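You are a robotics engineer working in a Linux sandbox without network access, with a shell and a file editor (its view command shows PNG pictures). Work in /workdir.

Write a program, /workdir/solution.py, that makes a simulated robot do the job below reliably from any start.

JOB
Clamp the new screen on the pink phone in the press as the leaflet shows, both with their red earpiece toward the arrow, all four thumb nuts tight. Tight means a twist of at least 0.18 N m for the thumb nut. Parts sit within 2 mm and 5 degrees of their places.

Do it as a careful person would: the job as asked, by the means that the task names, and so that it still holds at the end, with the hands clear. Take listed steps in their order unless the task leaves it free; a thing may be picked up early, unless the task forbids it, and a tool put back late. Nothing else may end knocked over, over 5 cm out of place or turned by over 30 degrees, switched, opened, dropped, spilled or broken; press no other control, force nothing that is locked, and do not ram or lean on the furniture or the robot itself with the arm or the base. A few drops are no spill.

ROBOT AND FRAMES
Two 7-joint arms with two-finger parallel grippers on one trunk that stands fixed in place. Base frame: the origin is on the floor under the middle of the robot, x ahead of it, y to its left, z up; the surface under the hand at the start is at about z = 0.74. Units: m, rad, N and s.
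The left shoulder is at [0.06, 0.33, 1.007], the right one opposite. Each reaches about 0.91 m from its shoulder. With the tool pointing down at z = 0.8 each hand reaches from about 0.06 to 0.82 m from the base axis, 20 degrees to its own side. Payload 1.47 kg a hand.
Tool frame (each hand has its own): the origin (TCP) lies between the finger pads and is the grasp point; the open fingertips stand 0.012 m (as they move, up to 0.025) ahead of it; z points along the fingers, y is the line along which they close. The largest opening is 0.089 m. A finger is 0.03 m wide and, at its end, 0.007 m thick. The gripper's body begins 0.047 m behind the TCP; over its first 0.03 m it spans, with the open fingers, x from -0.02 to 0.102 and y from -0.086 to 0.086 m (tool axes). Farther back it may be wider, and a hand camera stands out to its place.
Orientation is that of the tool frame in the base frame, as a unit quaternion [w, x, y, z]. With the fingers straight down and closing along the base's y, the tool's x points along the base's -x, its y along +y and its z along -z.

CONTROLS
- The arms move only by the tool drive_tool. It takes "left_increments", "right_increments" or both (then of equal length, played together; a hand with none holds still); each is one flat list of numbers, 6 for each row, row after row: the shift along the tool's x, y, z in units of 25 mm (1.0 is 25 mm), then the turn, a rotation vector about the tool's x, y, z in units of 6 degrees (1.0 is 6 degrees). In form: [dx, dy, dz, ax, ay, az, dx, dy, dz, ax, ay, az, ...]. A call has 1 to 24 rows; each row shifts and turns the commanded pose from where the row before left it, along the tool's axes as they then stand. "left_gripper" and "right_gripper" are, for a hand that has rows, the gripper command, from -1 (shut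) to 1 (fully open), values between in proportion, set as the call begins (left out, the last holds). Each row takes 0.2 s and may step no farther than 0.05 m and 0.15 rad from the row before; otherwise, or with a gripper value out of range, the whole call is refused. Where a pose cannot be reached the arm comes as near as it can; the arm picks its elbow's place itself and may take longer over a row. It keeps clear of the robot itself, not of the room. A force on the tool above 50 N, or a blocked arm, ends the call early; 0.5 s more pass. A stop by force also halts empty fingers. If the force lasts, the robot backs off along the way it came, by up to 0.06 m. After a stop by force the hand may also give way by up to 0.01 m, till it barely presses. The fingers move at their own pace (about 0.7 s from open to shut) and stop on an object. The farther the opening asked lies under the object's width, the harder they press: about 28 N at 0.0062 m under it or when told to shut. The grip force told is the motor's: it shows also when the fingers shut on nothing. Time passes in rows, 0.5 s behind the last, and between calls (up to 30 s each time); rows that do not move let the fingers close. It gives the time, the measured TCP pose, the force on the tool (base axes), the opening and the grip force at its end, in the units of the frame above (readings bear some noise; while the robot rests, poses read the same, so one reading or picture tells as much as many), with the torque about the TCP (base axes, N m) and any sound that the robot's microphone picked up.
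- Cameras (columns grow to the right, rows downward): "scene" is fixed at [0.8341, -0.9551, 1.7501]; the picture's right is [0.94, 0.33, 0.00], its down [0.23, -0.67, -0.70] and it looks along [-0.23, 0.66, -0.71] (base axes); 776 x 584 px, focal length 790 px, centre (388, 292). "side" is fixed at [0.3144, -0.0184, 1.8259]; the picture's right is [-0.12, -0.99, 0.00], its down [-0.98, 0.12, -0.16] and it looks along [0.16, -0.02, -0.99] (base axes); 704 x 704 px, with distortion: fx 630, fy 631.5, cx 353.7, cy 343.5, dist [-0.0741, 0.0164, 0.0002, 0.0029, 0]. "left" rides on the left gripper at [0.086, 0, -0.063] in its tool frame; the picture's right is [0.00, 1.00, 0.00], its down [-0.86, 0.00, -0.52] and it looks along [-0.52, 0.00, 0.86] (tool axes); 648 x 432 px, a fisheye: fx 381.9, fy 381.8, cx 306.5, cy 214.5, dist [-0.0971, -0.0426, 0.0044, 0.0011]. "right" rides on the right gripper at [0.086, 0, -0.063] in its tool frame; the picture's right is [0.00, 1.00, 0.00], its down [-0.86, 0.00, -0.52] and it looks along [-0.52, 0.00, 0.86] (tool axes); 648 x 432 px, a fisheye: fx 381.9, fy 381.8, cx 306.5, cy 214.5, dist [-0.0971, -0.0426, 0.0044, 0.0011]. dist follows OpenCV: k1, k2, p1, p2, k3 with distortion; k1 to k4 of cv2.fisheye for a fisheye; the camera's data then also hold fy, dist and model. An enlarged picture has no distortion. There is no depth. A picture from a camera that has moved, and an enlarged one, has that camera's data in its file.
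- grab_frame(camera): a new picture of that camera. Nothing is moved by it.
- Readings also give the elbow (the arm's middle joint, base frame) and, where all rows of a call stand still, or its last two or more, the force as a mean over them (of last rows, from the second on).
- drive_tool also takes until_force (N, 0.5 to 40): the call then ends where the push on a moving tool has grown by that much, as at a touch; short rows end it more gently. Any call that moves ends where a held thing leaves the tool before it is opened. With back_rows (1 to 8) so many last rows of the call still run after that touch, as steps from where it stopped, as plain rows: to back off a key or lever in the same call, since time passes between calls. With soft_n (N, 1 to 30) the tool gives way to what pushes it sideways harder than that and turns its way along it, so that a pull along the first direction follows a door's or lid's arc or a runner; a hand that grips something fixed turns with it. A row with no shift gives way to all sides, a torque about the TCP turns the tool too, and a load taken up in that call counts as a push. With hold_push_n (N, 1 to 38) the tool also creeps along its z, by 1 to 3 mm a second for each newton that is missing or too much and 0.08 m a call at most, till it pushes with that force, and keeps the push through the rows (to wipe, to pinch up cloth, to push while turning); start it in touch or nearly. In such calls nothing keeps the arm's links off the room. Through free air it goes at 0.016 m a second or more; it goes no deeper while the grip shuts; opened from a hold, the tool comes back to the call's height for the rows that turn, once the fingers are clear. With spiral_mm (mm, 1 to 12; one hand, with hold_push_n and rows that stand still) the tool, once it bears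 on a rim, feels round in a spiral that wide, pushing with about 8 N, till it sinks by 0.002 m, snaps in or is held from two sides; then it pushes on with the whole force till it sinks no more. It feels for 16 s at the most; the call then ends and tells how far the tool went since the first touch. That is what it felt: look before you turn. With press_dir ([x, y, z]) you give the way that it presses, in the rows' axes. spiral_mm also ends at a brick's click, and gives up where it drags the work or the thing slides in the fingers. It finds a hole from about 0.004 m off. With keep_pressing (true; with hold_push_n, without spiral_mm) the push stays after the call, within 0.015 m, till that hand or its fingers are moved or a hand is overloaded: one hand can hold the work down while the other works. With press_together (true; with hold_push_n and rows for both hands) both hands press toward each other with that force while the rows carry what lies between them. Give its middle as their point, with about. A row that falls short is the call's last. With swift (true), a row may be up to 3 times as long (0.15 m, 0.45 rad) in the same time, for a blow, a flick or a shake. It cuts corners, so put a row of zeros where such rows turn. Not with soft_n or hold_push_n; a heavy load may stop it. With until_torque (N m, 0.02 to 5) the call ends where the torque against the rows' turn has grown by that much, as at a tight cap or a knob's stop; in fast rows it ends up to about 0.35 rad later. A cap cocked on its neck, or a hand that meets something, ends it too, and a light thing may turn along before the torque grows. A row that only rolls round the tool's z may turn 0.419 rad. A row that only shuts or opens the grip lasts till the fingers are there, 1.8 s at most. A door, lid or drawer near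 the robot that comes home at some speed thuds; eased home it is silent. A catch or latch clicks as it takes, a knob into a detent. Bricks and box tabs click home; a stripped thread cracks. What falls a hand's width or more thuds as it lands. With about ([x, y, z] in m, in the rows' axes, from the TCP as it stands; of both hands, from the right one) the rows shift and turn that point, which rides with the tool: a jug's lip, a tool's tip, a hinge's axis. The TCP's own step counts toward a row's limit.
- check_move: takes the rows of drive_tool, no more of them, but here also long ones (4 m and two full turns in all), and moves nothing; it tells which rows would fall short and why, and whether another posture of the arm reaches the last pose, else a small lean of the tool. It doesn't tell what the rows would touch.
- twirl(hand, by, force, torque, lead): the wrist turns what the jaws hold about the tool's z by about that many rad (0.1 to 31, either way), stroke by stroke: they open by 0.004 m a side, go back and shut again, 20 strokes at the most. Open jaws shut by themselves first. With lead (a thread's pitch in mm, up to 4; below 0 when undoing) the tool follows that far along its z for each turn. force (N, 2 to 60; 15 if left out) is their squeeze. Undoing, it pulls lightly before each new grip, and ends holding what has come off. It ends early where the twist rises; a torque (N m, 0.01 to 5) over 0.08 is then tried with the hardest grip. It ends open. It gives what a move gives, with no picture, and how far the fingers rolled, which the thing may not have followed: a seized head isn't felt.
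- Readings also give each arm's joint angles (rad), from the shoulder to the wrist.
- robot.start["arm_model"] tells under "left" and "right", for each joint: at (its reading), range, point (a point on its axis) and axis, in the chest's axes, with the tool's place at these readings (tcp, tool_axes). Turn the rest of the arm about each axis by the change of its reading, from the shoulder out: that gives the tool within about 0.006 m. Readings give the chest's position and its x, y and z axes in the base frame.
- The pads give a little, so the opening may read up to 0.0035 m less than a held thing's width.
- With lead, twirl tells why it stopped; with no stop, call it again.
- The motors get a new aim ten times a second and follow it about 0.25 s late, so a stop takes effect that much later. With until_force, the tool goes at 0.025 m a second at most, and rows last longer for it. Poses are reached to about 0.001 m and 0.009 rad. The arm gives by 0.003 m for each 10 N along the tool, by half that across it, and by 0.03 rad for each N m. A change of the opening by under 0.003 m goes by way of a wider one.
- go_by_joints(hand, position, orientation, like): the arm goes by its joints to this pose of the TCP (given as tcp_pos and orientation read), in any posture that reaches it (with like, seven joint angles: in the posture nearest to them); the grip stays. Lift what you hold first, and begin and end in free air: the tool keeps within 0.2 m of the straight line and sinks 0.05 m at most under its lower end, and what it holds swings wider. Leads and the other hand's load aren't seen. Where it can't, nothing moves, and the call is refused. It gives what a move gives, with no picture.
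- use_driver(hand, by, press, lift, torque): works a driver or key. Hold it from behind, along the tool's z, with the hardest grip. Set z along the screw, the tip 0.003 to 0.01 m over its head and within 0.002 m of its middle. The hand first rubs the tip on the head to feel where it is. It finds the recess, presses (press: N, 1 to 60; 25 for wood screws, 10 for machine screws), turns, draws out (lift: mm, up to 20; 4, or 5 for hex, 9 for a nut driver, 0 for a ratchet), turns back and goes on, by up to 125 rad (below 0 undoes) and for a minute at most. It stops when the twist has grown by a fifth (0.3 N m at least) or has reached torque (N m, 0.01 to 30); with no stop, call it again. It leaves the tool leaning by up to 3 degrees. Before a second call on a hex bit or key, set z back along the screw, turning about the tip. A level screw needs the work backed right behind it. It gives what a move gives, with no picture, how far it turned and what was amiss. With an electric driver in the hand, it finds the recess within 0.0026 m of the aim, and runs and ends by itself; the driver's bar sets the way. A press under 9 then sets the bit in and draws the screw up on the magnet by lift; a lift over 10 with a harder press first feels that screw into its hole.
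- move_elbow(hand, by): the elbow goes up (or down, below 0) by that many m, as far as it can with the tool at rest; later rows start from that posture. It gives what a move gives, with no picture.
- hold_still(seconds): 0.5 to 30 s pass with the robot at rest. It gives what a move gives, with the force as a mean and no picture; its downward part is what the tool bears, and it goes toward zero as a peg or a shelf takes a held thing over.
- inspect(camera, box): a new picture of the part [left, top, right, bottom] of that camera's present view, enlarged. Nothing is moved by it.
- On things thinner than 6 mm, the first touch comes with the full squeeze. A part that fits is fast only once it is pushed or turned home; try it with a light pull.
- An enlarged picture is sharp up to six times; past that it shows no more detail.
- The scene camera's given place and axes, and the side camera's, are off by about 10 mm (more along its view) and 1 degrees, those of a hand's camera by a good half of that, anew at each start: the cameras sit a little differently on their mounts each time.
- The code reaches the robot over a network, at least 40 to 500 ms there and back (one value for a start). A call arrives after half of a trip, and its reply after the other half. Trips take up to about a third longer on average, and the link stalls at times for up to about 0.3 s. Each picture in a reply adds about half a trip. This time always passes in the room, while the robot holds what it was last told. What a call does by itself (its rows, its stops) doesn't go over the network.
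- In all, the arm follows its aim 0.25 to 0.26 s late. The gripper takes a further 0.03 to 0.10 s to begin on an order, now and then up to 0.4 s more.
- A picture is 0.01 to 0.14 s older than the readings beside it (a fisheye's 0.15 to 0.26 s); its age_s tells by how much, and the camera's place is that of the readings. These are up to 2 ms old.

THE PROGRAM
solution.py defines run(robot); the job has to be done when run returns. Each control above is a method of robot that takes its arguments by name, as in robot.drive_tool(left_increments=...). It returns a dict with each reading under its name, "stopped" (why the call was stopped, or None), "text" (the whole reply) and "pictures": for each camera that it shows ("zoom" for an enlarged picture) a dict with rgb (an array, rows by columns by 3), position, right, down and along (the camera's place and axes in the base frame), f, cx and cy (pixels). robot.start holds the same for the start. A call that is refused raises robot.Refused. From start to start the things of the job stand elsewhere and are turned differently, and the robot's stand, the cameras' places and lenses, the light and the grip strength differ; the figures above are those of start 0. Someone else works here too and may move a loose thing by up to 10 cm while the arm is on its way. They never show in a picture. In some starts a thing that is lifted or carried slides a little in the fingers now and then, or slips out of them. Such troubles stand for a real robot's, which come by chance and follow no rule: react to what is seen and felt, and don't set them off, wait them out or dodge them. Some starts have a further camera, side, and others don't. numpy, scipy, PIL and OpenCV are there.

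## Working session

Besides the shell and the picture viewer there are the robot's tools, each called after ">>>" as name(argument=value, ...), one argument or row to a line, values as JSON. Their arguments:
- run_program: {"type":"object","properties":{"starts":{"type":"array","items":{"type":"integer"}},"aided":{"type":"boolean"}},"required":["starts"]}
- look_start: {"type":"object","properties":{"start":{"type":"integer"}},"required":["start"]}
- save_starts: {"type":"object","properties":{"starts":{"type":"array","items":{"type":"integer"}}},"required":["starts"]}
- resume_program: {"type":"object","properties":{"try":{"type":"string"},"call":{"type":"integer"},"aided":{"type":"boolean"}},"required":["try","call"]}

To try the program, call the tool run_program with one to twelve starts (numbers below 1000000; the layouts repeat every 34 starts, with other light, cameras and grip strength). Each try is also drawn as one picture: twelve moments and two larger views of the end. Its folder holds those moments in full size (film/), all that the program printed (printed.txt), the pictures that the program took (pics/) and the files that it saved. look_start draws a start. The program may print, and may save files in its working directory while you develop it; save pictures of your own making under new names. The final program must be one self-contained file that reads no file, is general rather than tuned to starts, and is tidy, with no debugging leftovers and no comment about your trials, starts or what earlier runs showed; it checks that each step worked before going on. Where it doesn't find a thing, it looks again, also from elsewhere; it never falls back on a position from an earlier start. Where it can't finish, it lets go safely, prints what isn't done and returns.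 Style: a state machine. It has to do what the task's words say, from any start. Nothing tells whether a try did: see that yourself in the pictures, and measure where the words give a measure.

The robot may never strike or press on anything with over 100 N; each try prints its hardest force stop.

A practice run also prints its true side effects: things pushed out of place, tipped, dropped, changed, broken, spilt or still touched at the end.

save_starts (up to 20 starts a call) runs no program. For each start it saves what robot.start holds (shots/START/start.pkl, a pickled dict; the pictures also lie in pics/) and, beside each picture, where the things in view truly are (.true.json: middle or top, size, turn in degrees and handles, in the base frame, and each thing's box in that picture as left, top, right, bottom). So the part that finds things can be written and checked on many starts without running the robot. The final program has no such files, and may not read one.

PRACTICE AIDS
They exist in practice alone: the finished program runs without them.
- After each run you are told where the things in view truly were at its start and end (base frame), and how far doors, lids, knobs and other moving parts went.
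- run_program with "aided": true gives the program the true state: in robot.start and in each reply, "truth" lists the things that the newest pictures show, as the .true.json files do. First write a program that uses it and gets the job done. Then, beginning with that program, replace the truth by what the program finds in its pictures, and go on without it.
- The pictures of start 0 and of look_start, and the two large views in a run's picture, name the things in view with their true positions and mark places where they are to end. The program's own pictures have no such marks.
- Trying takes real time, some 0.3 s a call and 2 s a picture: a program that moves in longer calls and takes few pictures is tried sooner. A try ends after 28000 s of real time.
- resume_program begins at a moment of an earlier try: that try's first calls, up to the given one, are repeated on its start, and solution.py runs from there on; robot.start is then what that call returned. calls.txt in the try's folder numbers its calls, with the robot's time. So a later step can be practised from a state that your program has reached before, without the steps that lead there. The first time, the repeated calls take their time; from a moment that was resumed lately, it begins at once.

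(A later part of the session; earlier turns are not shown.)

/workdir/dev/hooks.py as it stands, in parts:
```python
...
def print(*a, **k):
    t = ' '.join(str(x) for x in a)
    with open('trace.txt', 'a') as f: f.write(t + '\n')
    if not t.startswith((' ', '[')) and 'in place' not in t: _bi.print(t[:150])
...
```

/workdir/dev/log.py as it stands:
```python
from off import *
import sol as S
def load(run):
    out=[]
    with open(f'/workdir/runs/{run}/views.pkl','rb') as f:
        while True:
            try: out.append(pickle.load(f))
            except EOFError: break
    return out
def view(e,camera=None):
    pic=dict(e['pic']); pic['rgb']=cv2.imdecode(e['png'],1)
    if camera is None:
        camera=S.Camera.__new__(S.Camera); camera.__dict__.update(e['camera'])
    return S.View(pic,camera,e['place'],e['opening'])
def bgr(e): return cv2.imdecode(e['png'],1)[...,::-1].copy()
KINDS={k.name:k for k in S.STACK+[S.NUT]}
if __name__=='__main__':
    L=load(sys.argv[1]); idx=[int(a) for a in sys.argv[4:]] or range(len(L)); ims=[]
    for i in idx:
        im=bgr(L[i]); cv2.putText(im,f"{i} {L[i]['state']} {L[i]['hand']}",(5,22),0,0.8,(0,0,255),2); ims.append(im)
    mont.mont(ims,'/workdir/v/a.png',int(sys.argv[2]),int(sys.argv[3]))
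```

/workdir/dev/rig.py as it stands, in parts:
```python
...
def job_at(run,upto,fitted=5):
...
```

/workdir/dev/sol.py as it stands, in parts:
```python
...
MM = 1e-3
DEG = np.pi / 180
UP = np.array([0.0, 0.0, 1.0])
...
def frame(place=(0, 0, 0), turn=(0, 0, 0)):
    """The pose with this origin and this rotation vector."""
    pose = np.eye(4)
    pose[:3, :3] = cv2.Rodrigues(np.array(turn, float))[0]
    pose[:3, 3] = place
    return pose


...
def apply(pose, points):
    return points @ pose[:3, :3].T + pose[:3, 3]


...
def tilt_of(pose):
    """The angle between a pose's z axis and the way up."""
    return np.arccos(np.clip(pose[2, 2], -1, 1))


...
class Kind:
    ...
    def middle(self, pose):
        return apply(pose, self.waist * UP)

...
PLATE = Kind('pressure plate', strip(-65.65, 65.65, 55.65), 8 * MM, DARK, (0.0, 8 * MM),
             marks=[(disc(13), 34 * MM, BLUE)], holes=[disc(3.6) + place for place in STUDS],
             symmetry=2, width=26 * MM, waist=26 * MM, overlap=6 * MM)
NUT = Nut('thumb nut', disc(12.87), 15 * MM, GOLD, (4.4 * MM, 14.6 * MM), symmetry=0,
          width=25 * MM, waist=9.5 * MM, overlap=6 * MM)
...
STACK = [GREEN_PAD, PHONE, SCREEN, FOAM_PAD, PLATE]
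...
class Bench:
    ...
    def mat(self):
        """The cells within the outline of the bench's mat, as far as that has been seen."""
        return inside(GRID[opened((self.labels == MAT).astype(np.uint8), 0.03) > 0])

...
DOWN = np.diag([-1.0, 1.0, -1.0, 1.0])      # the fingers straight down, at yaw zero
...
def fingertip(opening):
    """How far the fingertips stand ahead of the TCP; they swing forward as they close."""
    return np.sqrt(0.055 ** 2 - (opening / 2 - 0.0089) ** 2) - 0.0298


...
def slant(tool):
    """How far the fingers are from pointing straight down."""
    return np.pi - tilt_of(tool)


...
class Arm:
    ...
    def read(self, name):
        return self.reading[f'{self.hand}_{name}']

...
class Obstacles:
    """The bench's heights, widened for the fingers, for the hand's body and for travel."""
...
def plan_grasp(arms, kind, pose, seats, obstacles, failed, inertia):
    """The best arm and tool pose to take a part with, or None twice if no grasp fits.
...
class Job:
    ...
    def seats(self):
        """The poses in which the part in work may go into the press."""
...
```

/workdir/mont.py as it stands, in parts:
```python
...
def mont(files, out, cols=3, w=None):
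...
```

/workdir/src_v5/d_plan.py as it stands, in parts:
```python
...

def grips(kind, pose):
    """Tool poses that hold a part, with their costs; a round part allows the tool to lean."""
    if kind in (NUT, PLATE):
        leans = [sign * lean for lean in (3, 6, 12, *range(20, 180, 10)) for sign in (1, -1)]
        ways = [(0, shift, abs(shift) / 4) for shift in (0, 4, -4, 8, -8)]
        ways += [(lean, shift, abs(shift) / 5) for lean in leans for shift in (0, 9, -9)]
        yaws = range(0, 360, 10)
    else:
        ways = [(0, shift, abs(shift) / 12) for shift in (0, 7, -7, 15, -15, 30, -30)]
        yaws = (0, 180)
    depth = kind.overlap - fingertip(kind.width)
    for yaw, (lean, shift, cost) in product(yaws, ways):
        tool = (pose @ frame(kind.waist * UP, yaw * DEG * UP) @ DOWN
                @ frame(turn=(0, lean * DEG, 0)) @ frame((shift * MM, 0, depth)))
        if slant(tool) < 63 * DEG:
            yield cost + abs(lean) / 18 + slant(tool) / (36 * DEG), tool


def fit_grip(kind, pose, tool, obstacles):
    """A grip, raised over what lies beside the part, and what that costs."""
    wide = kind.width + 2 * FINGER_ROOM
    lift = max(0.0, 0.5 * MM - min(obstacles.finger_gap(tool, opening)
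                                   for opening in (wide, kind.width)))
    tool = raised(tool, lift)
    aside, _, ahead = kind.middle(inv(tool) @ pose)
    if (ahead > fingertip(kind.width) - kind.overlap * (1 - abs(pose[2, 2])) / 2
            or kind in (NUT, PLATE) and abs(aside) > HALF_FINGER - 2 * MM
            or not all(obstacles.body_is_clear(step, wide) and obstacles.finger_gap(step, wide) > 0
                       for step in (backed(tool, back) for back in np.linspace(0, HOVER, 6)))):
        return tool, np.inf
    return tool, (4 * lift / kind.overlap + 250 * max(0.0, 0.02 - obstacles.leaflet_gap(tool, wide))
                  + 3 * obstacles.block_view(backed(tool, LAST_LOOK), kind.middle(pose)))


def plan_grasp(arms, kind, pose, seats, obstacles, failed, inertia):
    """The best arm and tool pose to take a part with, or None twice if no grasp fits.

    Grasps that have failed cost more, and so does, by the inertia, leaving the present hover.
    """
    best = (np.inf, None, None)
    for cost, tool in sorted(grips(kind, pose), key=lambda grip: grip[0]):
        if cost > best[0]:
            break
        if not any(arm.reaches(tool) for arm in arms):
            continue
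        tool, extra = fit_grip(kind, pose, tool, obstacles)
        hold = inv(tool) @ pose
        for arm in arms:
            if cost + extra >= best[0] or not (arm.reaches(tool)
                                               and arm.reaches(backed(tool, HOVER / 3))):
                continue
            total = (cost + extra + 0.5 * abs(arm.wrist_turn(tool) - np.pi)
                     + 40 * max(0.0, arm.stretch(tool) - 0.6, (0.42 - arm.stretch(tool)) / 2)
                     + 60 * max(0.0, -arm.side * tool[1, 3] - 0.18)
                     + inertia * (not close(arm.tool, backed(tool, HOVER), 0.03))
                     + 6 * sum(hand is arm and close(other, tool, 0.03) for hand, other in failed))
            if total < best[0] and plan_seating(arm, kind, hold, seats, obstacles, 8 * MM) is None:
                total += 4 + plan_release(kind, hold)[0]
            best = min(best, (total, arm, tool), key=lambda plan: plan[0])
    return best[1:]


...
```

```bash
cd /workdir/dev; cat > t_drop.py <<'EOF'
import os; os.environ['OMP_NUM_THREADS']=os.environ['OPENBLAS_NUM_THREADS']='1'
from rig import *
from multiprocessing import Pool
cv2.setNumThreads(1)
inv=np.linalg.inv
D=pickle.load(open('drops.pkl','rb'))
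J,L=job_at('020_start81',24); B=J.bench; B.labels[:]=S.MAT; OB=[]; SE=[]; FI=[]
for k in S.STACK[:4]:
    J.kind=k; FI.append(list(B.fitted)); OB.append(S.Obstacles(B)); SE.append(J.seats()); B.fitted.append((k,J.seats()[0]))
def one(a):
    k,i=a; kind=S.STACK[k]; T=D[k][i]; pose=B.press@T
    tilt=np.degrees(S.tilt_of(T)); roll=np.degrees(np.arcsin(T[2,1])); t0=time.time()
    arm,tool=S.plan_grasp(J.arms,kind,pose,SE[k],OB[k],[],0)
    if arm is None: return k,i,tilt,roll,None,None,None,time.time()-t0
    h=inv(tool)@pose; e=S.apply(h,np.array([(-h[0,3]/h[0,0],s*.029,z) for s in (1,-1) for z in (0,kind.height)]))
    out=[e[2*s+np.argmax(np.abs(e[2*s:2*s+2,1])-1e-5*np.arange(2)),2] for s in (0,1)]
    return k,i,tilt,roll,(S.fingertip(.058)-max(e[1,2],e[3,2]))*1000,np.degrees(np.arcsin(h[1,2])),h[0,3]*1000,time.time()-t0
if __name__=='__main__':
    with Pool(2) as p: R=p.map(one,[(k,i) for k in range(4) for i in range(150)],5)
    for k in range(4):
        r=[x for x in R if x[0]==k]; ok=[x for x in r if x[4] is not None]; A=np.array([x[4:] for x in ok])
        print(S.STACK[k].name,'no grasp',len(r)-len(ok),'of',len(r),'| past top edge',np.percentile(A[:,0],[0,10,50]).round(1),'rolled',(abs(A[:,1])>1).sum(),'max',abs(A[:,1]).max().round(),'shift>31',(abs(A[:,2])>31).sum(),'time',np.max([x[7] for x in r]).round(1))
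        print('   ',' '.join(f'{x[1]}:t{x[2]:.0f}r{x[3]:.0f}' for x in r if x[4] is None))
EOF
time python3 t_drop.py
```

```text
green silicone pad no grasp 24 of 150 | past top edge [2.1 3.3 5. ] rolled 0 max 0.0 shift>31 0 time 0.1
    8:t38r-38 30:t32r24 31:t35r-35 36:t14r-4 41:t31r31 51:t24r22 61:t23r22 72:t55r-55 79:t36r35 82:t15r1 84:t34r-34 88:t24r-24 100:t39r36 104:t23r21 105:t31r30 110:t30r27 121:t16r-6 123:t63r-63 124:t34r33 127:t21r19 132:t53r-53 133:t34r34 137:t61r61 148:t34r34
pink phone no grasp 17 of 150 | past top edge [3.2 5.6 6.5] rolled 0 max 0.0 shift>31 0 time 0.1
    2:t3r-3 11:t33r33 17:t30r29 20:t29r20 30:t41r41 34:t60r-60 51:t58r-58 88:t32r32 90:t30r-20 95:t32r32 100:t30r26 114:t30r-20 119:t31r31 124:t59r-59 136:t35r35 144:t34r34 148:t34r34
new screen no grasp 29 of 150 | past top edge [1.5 1.9 4. ] rolled 0 max 0.0 shift>31 0 time 0.1
    5:t30r23 27:t29r-19 34:t30r25 35:t27r-27 37:t31r25 39:t31r31 44:t32r23 50:t32r23 51:t6r-2 58:t31r31 65:t27r20 70:t25r-25 74:t12r-12 75:t26r26 78:t28r13 81:t26r-26 83:t27r-16 85:t28r28 90:t12r12 91:t6r2 96:t30r27 100:t26r-26 112:t6r-2 116:t31r22 122:t30r-25 124:t5r0 129:t5r-1 136:t33r24 137:t25r-25
yellow foam pad no grasp 16 of 150 | past top edge [4.1 5.3 6.5] rolled 0 max 0.0 shift>31 0 time 0.1
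    18:t58r-58 30:t24r24 42:t68r-68 49:t24r24 50:t24r24 71:t28r28 82:t23r23 95:t32r32 100:t64r-62 105:t59r-58 111:t28r28 126:t24r24 129:t30r24 130:t25r25 139:t30r22 140:t23r23
real	0m11.960s
user	0m20.311s
sys	0m0.493s
```

```bash
cd /workdir; python3 - <<'EOF'
def sub(f,a,b):
    s=open(f).read(); assert s.count(a)==1,(f,a,s.count(a)); open(f,'w').write(s.replace(a,b))
s=open('src/d_plan.py').read()
a=s.index("def grips("); b=s.index("def fit_grip(")
s=s[:a]+'''def grips(kind, pose):
    """Tool poses that hold a part, with their costs.

    The tool may lean on a round part, and stay more upright than a flat one that lies aslant.
    """
    if kind in (NUT, PLATE):
        leans = [sign * lean for lean in (3, 6, 12, *range(20, 180, 10)) for sign in (1, -1)]
        ways = [(0, 0, shift, abs(shift) / 4) for shift in (0, 4, -4, 8, -8)]
        ways += [(0, lean, shift, abs(shift) / 5) for lean in leans for shift in (0, 9, -9)]
        yaws = range(0, 360, 10)
    else:
        ways = [(roll, 0, shift, abs(shift) / 12 + abs(roll) / 4)
                for roll in range(-30, 31, 6) for shift in np.linspace(-45, 45, 13)]
        yaws = (0, 180)
    for yaw, (roll, lean, shift, cost) in product(yaws, ways):
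        depth = kind.overlap - fingertip(kind.width) + kind.width / 2 * np.sin(abs(roll) * DEG)
        tool = (pose @ frame(kind.waist * UP, yaw * DEG * UP) @ DOWN
                @ frame(turn=(roll * DEG, lean * DEG, 0)) @ frame((shift * MM, 0, depth)))
        if slant(tool) < 63 * DEG:
            yield cost + abs(lean) / 18 + slant(tool) / (36 * DEG), tool


'''+s[b:]
open('src/d_plan.py','w').write(s)
sub('src/d_plan.py',"""    aside, _, ahead = kind.middle(inv(tool) @ pose)
""","""    hold = inv(tool) @ pose
    aside, _, ahead = kind.middle(hold)
    if kind not in (NUT, PLATE):
        ahead += kind.width / 2 * abs(hold[2, 1])       # to its farther edge
""")
EOF
./build.sh none; cd dev; time python3 t_drop.py
```

```text
green silicone pad no grasp 4 of 150 | past top edge [2.1 3.1 5. ] rolled 16 max 12.0 shift>31 8 time 0.6
    72:t55r-55 123:t63r-63 132:t53r-53 137:t61r61
pink phone no grasp 4 of 150 | past top edge [3.1 5.8 6.5] rolled 11 max 18.0 shift>31 9 time 0.6
    2:t3r-3 34:t60r-60 51:t58r-58 124:t59r-59
new screen no grasp 1 of 150 | past top edge [1.6 2.  4. ] rolled 16 max 30.0 shift>31 25 time 0.6
    74:t12r-12
yellow foam pad no grasp 2 of 150 | past top edge [4.  5.1 6.5] rolled 19 max 18.0 shift>31 0 time 0.7
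    18:t58r-58 42:t68r-68
real	0m38.764s
user	1m13.370s
sys	0m0.520s
```

```bash
cd /workdir/dev; python3 - <<'EOF'
from rig import *
ims=[]
for run,n in (('020_start81',46),('020_start77',66),('020_start43',66),('020_start36',66)):
    J,L=job_at(run,n); B=J.bench; m=B.mat()
    a=PAL[B.labels].copy(); c,_=cv2.findContours(m.astype(np.uint8),0,1); cv2.drawContours(a,c,-1,(0,0,255),2)
    ims.append(np.ascontiguousarray(a.transpose(1,0,2)[::-1,::-1]))
mont.mont(ims,'/workdir/v/a.png',2,800)
EOF
grep -B5 -A3 "no longer there\|met something" ../runs/020_start{36,43,77}/trace.txt | cut -c20-210
```

```text
/trace.txt-[c374 1369s/998s] NEXT_PART thumb nut right
/trace.txt-[c374 1369s/998s] FIND thumb nut right
/trace.txt-   found [ 276.   -430.    742.75] y0.0 t0.0
/trace.txt-[c374 1370s/998s] APPROACH thumb nut right
/trace.txt-   measure #89 [ 276.   -430.    742.75] y0.0 t0.0 share 0.00 13s err [-289.   -191.     -2.75] truth y-173.0 t0 
/trace.txt:APPROACH: the thumb nut is no longer there
/trace.txt-[c379 1394s/1010s] RECOVER thumb nut right
/trace.txt-[c383 1400s/1020s] FIND thumb nut right
/trace.txt-   found [ 564.   -236.    742.75] y0.0 t0.0

/trace.txt-   grasp left [778.29 205.73 767.69] y-0.9 t130.0 lean 50 hold [-2.23  0.   20.96] lean -40 stretch 0.511
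/trace.txt-[c361 1251s/919s] GRASP thumb nut left
/trace.txt-   settle 2 calls [-0.58 -0.2  -0.64] [ 2.62  1.7  -1.54] 
/trace.txt-      call 367 drive_tool {'until_force': 4} ['TOUCH'] [0.7686, 0.2057, 0.7782] F [-1.4, 1.2, 1.3] T [-0.02, 0.11, -0.02] w 0.0342
/trace.txt-   settle 1 calls [-1.8  -0.21 14.18] [ 2.62  1.7  -1.54] TOUCH
/trace.txt:GRASP: the fingers met something beside the thumb nut
/trace.txt-[c368 1268s/940s] RECOVER thumb nut left
/trace.txt-[c372 1273s/945s] FIND thumb nut left
/trace.txt-   found [792.   206.   742.58] y0.0 t0.0

/trace.txt-[c452 1599s/1246s] NEXT_PART thumb nut left
/trace.txt-[c452 1599s/1246s] FIND thumb nut left
/trace.txt-   found [262.   438.   742.58] y0.0 t0.0
/trace.txt-[c452 1601s/1246s] APPROACH thumb nut left
/trace.txt-   measure #102 [262.   438.   742.58] y0.0 t0.0 share 0.00 3s err [-324.    241.    -41.92] truth y-69.0 t0 
/trace.txt:APPROACH: the thumb nut is no longer there
/trace.txt-[c458 1614s/1261s] RECOVER thumb nut left
/trace.txt-[c462 1619s/1269s] FIND thumb nut left
/trace.txt-   found [ 836.   -192.    742.58] y0.0 t0.0

/trace.txt-[c350 1250s/943s] NEXT_PART thumb nut left
/trace.txt-[c350 1250s/943s] FIND thumb nut left
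/trace.txt-   found [266.   432.   742.96] y0.0 t0.0
/trace.txt-[c350 1252s/943s] APPROACH thumb nut left
/trace.txt-   measure #80 [266.   432.   742.96] y0.0 t0.0 share 0.00 6s err [-320.    339.    -41.54] truth y164.0 t0 
/trace.txt:APPROACH: the thumb nut is no longer there
/trace.txt-[c356 1272s/958s] RECOVER thumb nut left
/trace.txt-[c360 1280s/968s] FIND thumb nut left
/trace.txt-   found [ 840.   -194.    742.96] y0.0 t0.0
```

View /workdir/v/a.png

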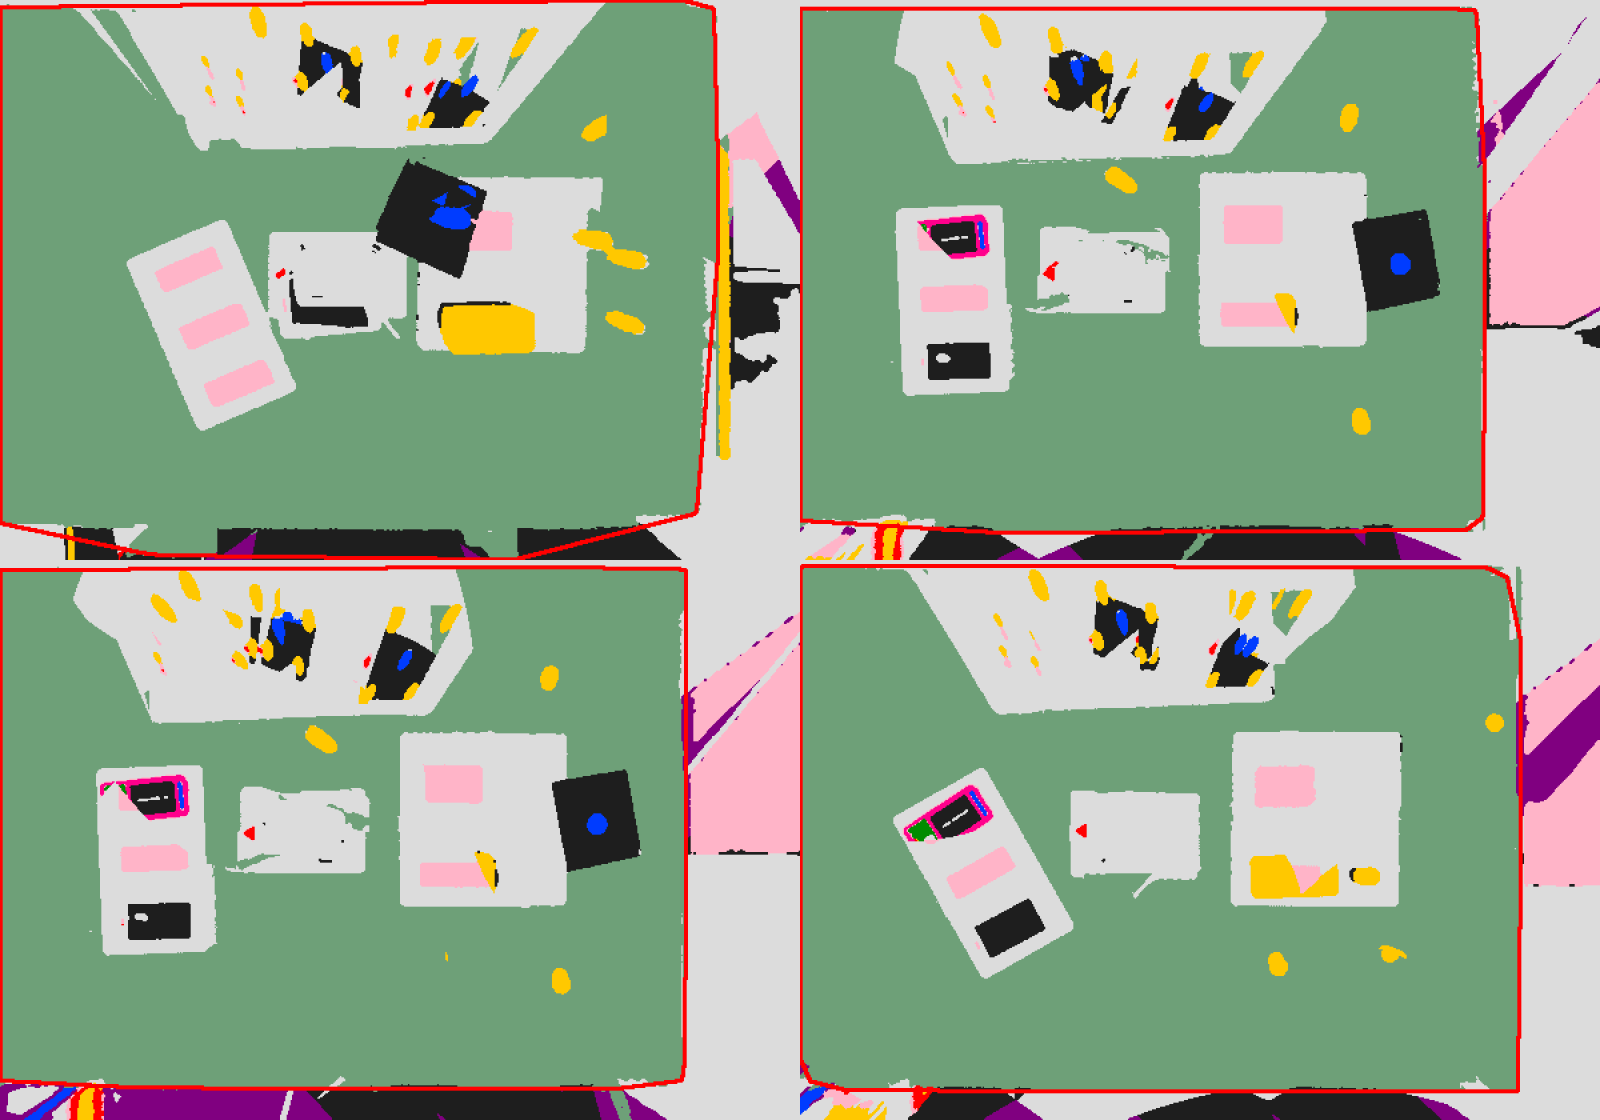

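```bash
cd /workdir/dev; grep -B22 -A24 "met something" ../runs/020_start43/trace.txt | cut -c1-200; grep leaflet ../runs/020_start43/trace.txt | cut -c1-120;  python3 - <<'EOF'
from log import *
L=load('020_start43'); print([(e['n'],e['state'][:4]) for e in L[76:96]])
print([t for e in L for t in e['truth'] or [] if 'leaflet' in t['name']][:1])
EOF
```

```text
[c330 1150s/848s] APPROACH thumb nut right
   measure #76 [764.   112.21 738.07] y6.4 t0.7 share 0.91 1s err [-1.04  0.12 -1.43] truth y-173.0 t0 
   grasp left [757.96 112.97 768.78] y-10.0 t160.0 lean 20 hold [-0.57  0.   20.65] lean 20 stretch 0.576
[c336 1167s/864s] GRASP thumb nut left
   settle 2 calls [ 0.18 -0.16 -0.44] [ 2.85 -2.38  4.2 ] 
   settle 1 calls [ 0.25  0.   -0.21] [-2.75  4.34 -6.91] 
   tool [745.7 115.1 807.3] y-10.4 t160.4 w 0.0239 j [0.278, 0.819, 0.045, 1.429, -0.147, 0.56, 0.234]
[c344 1183s/882s] CARRY thumb nut left
   measure #78 [752.88 114.07 777.71] y11.0 t3.9 share 0.79 6s err [ 0.09 -0.4  -0.81] truth y-168.0 t0 hold [ 0.14  0.39 21.5 ] lean 22
[c346 1192s/883s] SEAT thumb nut left
SEAT: the thumb nut has left the fingers
[c347 1202s/891s] RECOVER thumb nut left
[c351 1207s/896s] FIND thumb nut left
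   found [792.   206.   742.58] y0.0 t0.0
[c351 1207s/896s] APPROACH thumb nut left
   measure #81 [802.53 205.33 751.9 ] y-91.0 t88.2 share 0.73 9s err [ 0.04 -0.7   0.13] truth y89.0 t90 
   measure #83 [802.63 205.36 751.73] y89.4 t88.8 share 0.94 12s err [ 0.13 -0.52 -0.11] truth y89.0 t90 
   grasp left [778.29 205.73 767.69] y-0.9 t130.0 lean 50 hold [-2.23  0.   20.96] lean -40 stretch 0.511
[c361 1251s/919s] GRASP thumb nut left
   settle 2 calls [-0.58 -0.2  -0.64] [ 2.62  1.7  -1.54] 
      call 367 drive_tool {'until_force': 4} ['TOUCH'] [0.7686, 0.2057, 0.7782] F [-1.4, 1.2, 1.3] T [-0.02, 0.11, -0.02] w 0.0342
   settle 1 calls [-1.8  -0.21 14.18] [ 2.62  1.7  -1.54] TOUCH
GRASP: the fingers met something beside the thumb nut
[c368 1268s/940s] RECOVER thumb nut left
[c372 1273s/945s] FIND thumb nut left
   found [792.   206.   742.58] y0.0 t0.0
[c372 1273s/945s] APPROACH thumb nut left
   measure #87 [803.47 204.69 763.61] y-95.1 t83.1 share 0.77 25s err [ 1.03 -0.96 12.51] truth y89.0 t90 
   measure #89 [803.03 205.89 750.73] y92.0 t88.7 share 0.87 18s err [ 0.53 -0.05 -1.1 ] truth y89.0 t90 
   grasp left [783.95 202.27 773.14] y-12.2 t129.3 lean 49 hold [-10.31   0.3   20.18] lean -40 stretch 0.518
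[c382 1343s/972s] GRASP thumb nut left
   settle 1 calls [-0.26  0.09  0.05] [-3.51 -1.59 -1.75] 
      call 387 drive_tool {'until_force': 4} ['TOUCH'] [0.7833, 0.2022, 0.7756] F [-0.9, 0.4, 1.6] T [-0.04, 0.12, 0.0] w 0.0342
   settle 1 calls [-1.45  0.36  2.07] [-1.39  2.78 -1.13] TOUCH
   tool [740.3 196.6 817.8] y-12.3 t129.2 w 0.0243 j [0.881, 0.904, -0.805, 1.92, -0.295, -0.288, 0.785]
[c390 1370s/999s] CARRY thumb nut left
   measure #91 [761.48 198.94 795.44] y-63.2 t92.3 share 0.92 1s err [-0.   -0.75  2.14] truth y88.0 t90 hold [-9.83  0.69 24.17] lean -43
[c392 1374s/1001s] SET_ASIDE thumb nut left
      call 395 drive_tool {'until_force': 4} ['TOUCH'] [0.4847, 0.1509, 0.7693] F [-0.6, -0.2, 0.1] T [-0.02, 0.02, 0.0] w 0.0243
   lower gap 0.0 [488.04 167.47 742.27] y90.2 t17.8 tool [484.7 150.9 769.3] y-104.6 t155.1 j [0.819, 0.417, -0.274, 2.157, -0.447, 0.768, -0.915]
[c397 1388s/1016s] APPROACH thumb nut left
   measure #93 [490.53 170.7  745.24] y-3.7 t0.8 share 0.96 1s err [1.59 2.78 5.74] truth y58.0 t0 
   grasp right [488.06 167.76 773.4 ] y50.0 t168.0 lean 12 hold [-0.   -0.   19.08] lean 12 stretch 0.531
[c405 1417s/1036s] GRASP thumb nut right
   settle 1 calls [ 0.19 -0.23  0.6 ] [-0.19  1.57 -1.13] 
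   settle 2 calls [-0.19 -0.1  -0.35] [-0.19  1.57 -1.13] 
   tool [484.4 163.2 808.3] y49.9 t168.2 w 0.0256 j [0.675, 0.668, 0.216, 1.649, -0.213, 0.639, 0.122]
   press [630.01 144.91 739.58] y89.9 t0.0 leaflet [798.   158.   739.58] y2.0 t0.0 [(array([-1.02, -3.48, 11.03]), arra
[(76, 'appr'), (77, 'gras'), (78, 'carr'), (79, 'reco'), (80, 'appr'), (81, 'appr'), (82, 'appr'), (83, 'appr'), (84, 'gras'), (85, 'reco'), (86, 'appr'), (87, 'appr'), (88, 'appr'), (89, 'appr'), (90, 'gras'), (91, 'carr'), (92, 'appr'), (93, 'appr'), (94, 'gras'), (95, 'carr')]
[{'name': 'leaflet', 'centre': [0.901, 0.164, 0.873], 'size': [0.42, 0.193, 0.265], 'yaw': -88.0, 'tilt': 0, 'foot_top_z': [0.74, 1.005]}]
```

```bash
cd /workdir; wc -l src/*.py; diff -r src src_v5; cat build.sh
```

```text
  561 src/a_sight.py
  114 src/b_bench.py
  203 src/c_arm.py
  225 src/d_plan.py
  559 src/e_job.py
 1662 total
diff -r src/d_plan.py src_v5/d_plan.py
118,121c118
<     """Tool poses that hold a part, with their costs.
< 
<     The tool may lean on a round part, and stay more upright than a flat one that lies aslant.
<     """
---
>     """Tool poses that hold a part, with their costs; a round part allows the tool to lean."""
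124,125c121,122
<         ways = [(0, 0, shift, abs(shift) / 4) for shift in (0, 4, -4, 8, -8)]
<         ways += [(0, lean, shift, abs(shift) / 5) for lean in leans for shift in (0, 9, -9)]
---
>         ways = [(0, shift, abs(shift) / 4) for shift in (0, 4, -4, 8, -8)]
>         ways += [(lean, shift, abs(shift) / 5) for lean in leans for shift in (0, 9, -9)]
128,129c125
<         ways = [(roll, 0, shift, abs(shift) / 12 + abs(roll) / 4)
<                 for roll in range(-30, 31, 6) for shift in np.linspace(-45, 45, 13)]
---
>         ways = [(0, shift, abs(shift) / 12) for shift in (0, 7, -7, 15, -15, 30, -30)]
131,132c127,128
<     for yaw, (roll, lean, shift, cost) in product(yaws, ways):
<         depth = kind.overlap - fingertip(kind.width) + kind.width / 2 * np.sin(abs(roll) * DEG)
---
>     depth = kind.overlap - fingertip(kind.width)
>     for yaw, (lean, shift, cost) in product(yaws, ways):
134c130
<                 @ frame(turn=(roll * DEG, lean * DEG, 0)) @ frame((shift * MM, 0, depth)))
---
>                 @ frame(turn=(0, lean * DEG, 0)) @ frame((shift * MM, 0, depth)))
145,148c141
<     hold = inv(tool) @ pose
<     aside, _, ahead = kind.middle(hold)
<     if kind not in (NUT, PLATE):
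<         ahead += kind.width / 2 * abs(hold[2, 1])       # to its farther edge
---
>     aside, _, ahead = kind.middle(inv(tool) @ pose)
#!/bin/sh
# build.sh [extra dev files...]: sol.py is the clean program; solution.py also gets the extras
cd /workdir && cat src/[a-z]_*.py > dev/sol.py
if [ "$1" != "none" ]; then cat dev/sol.py "$@" > solution.py; fi
```

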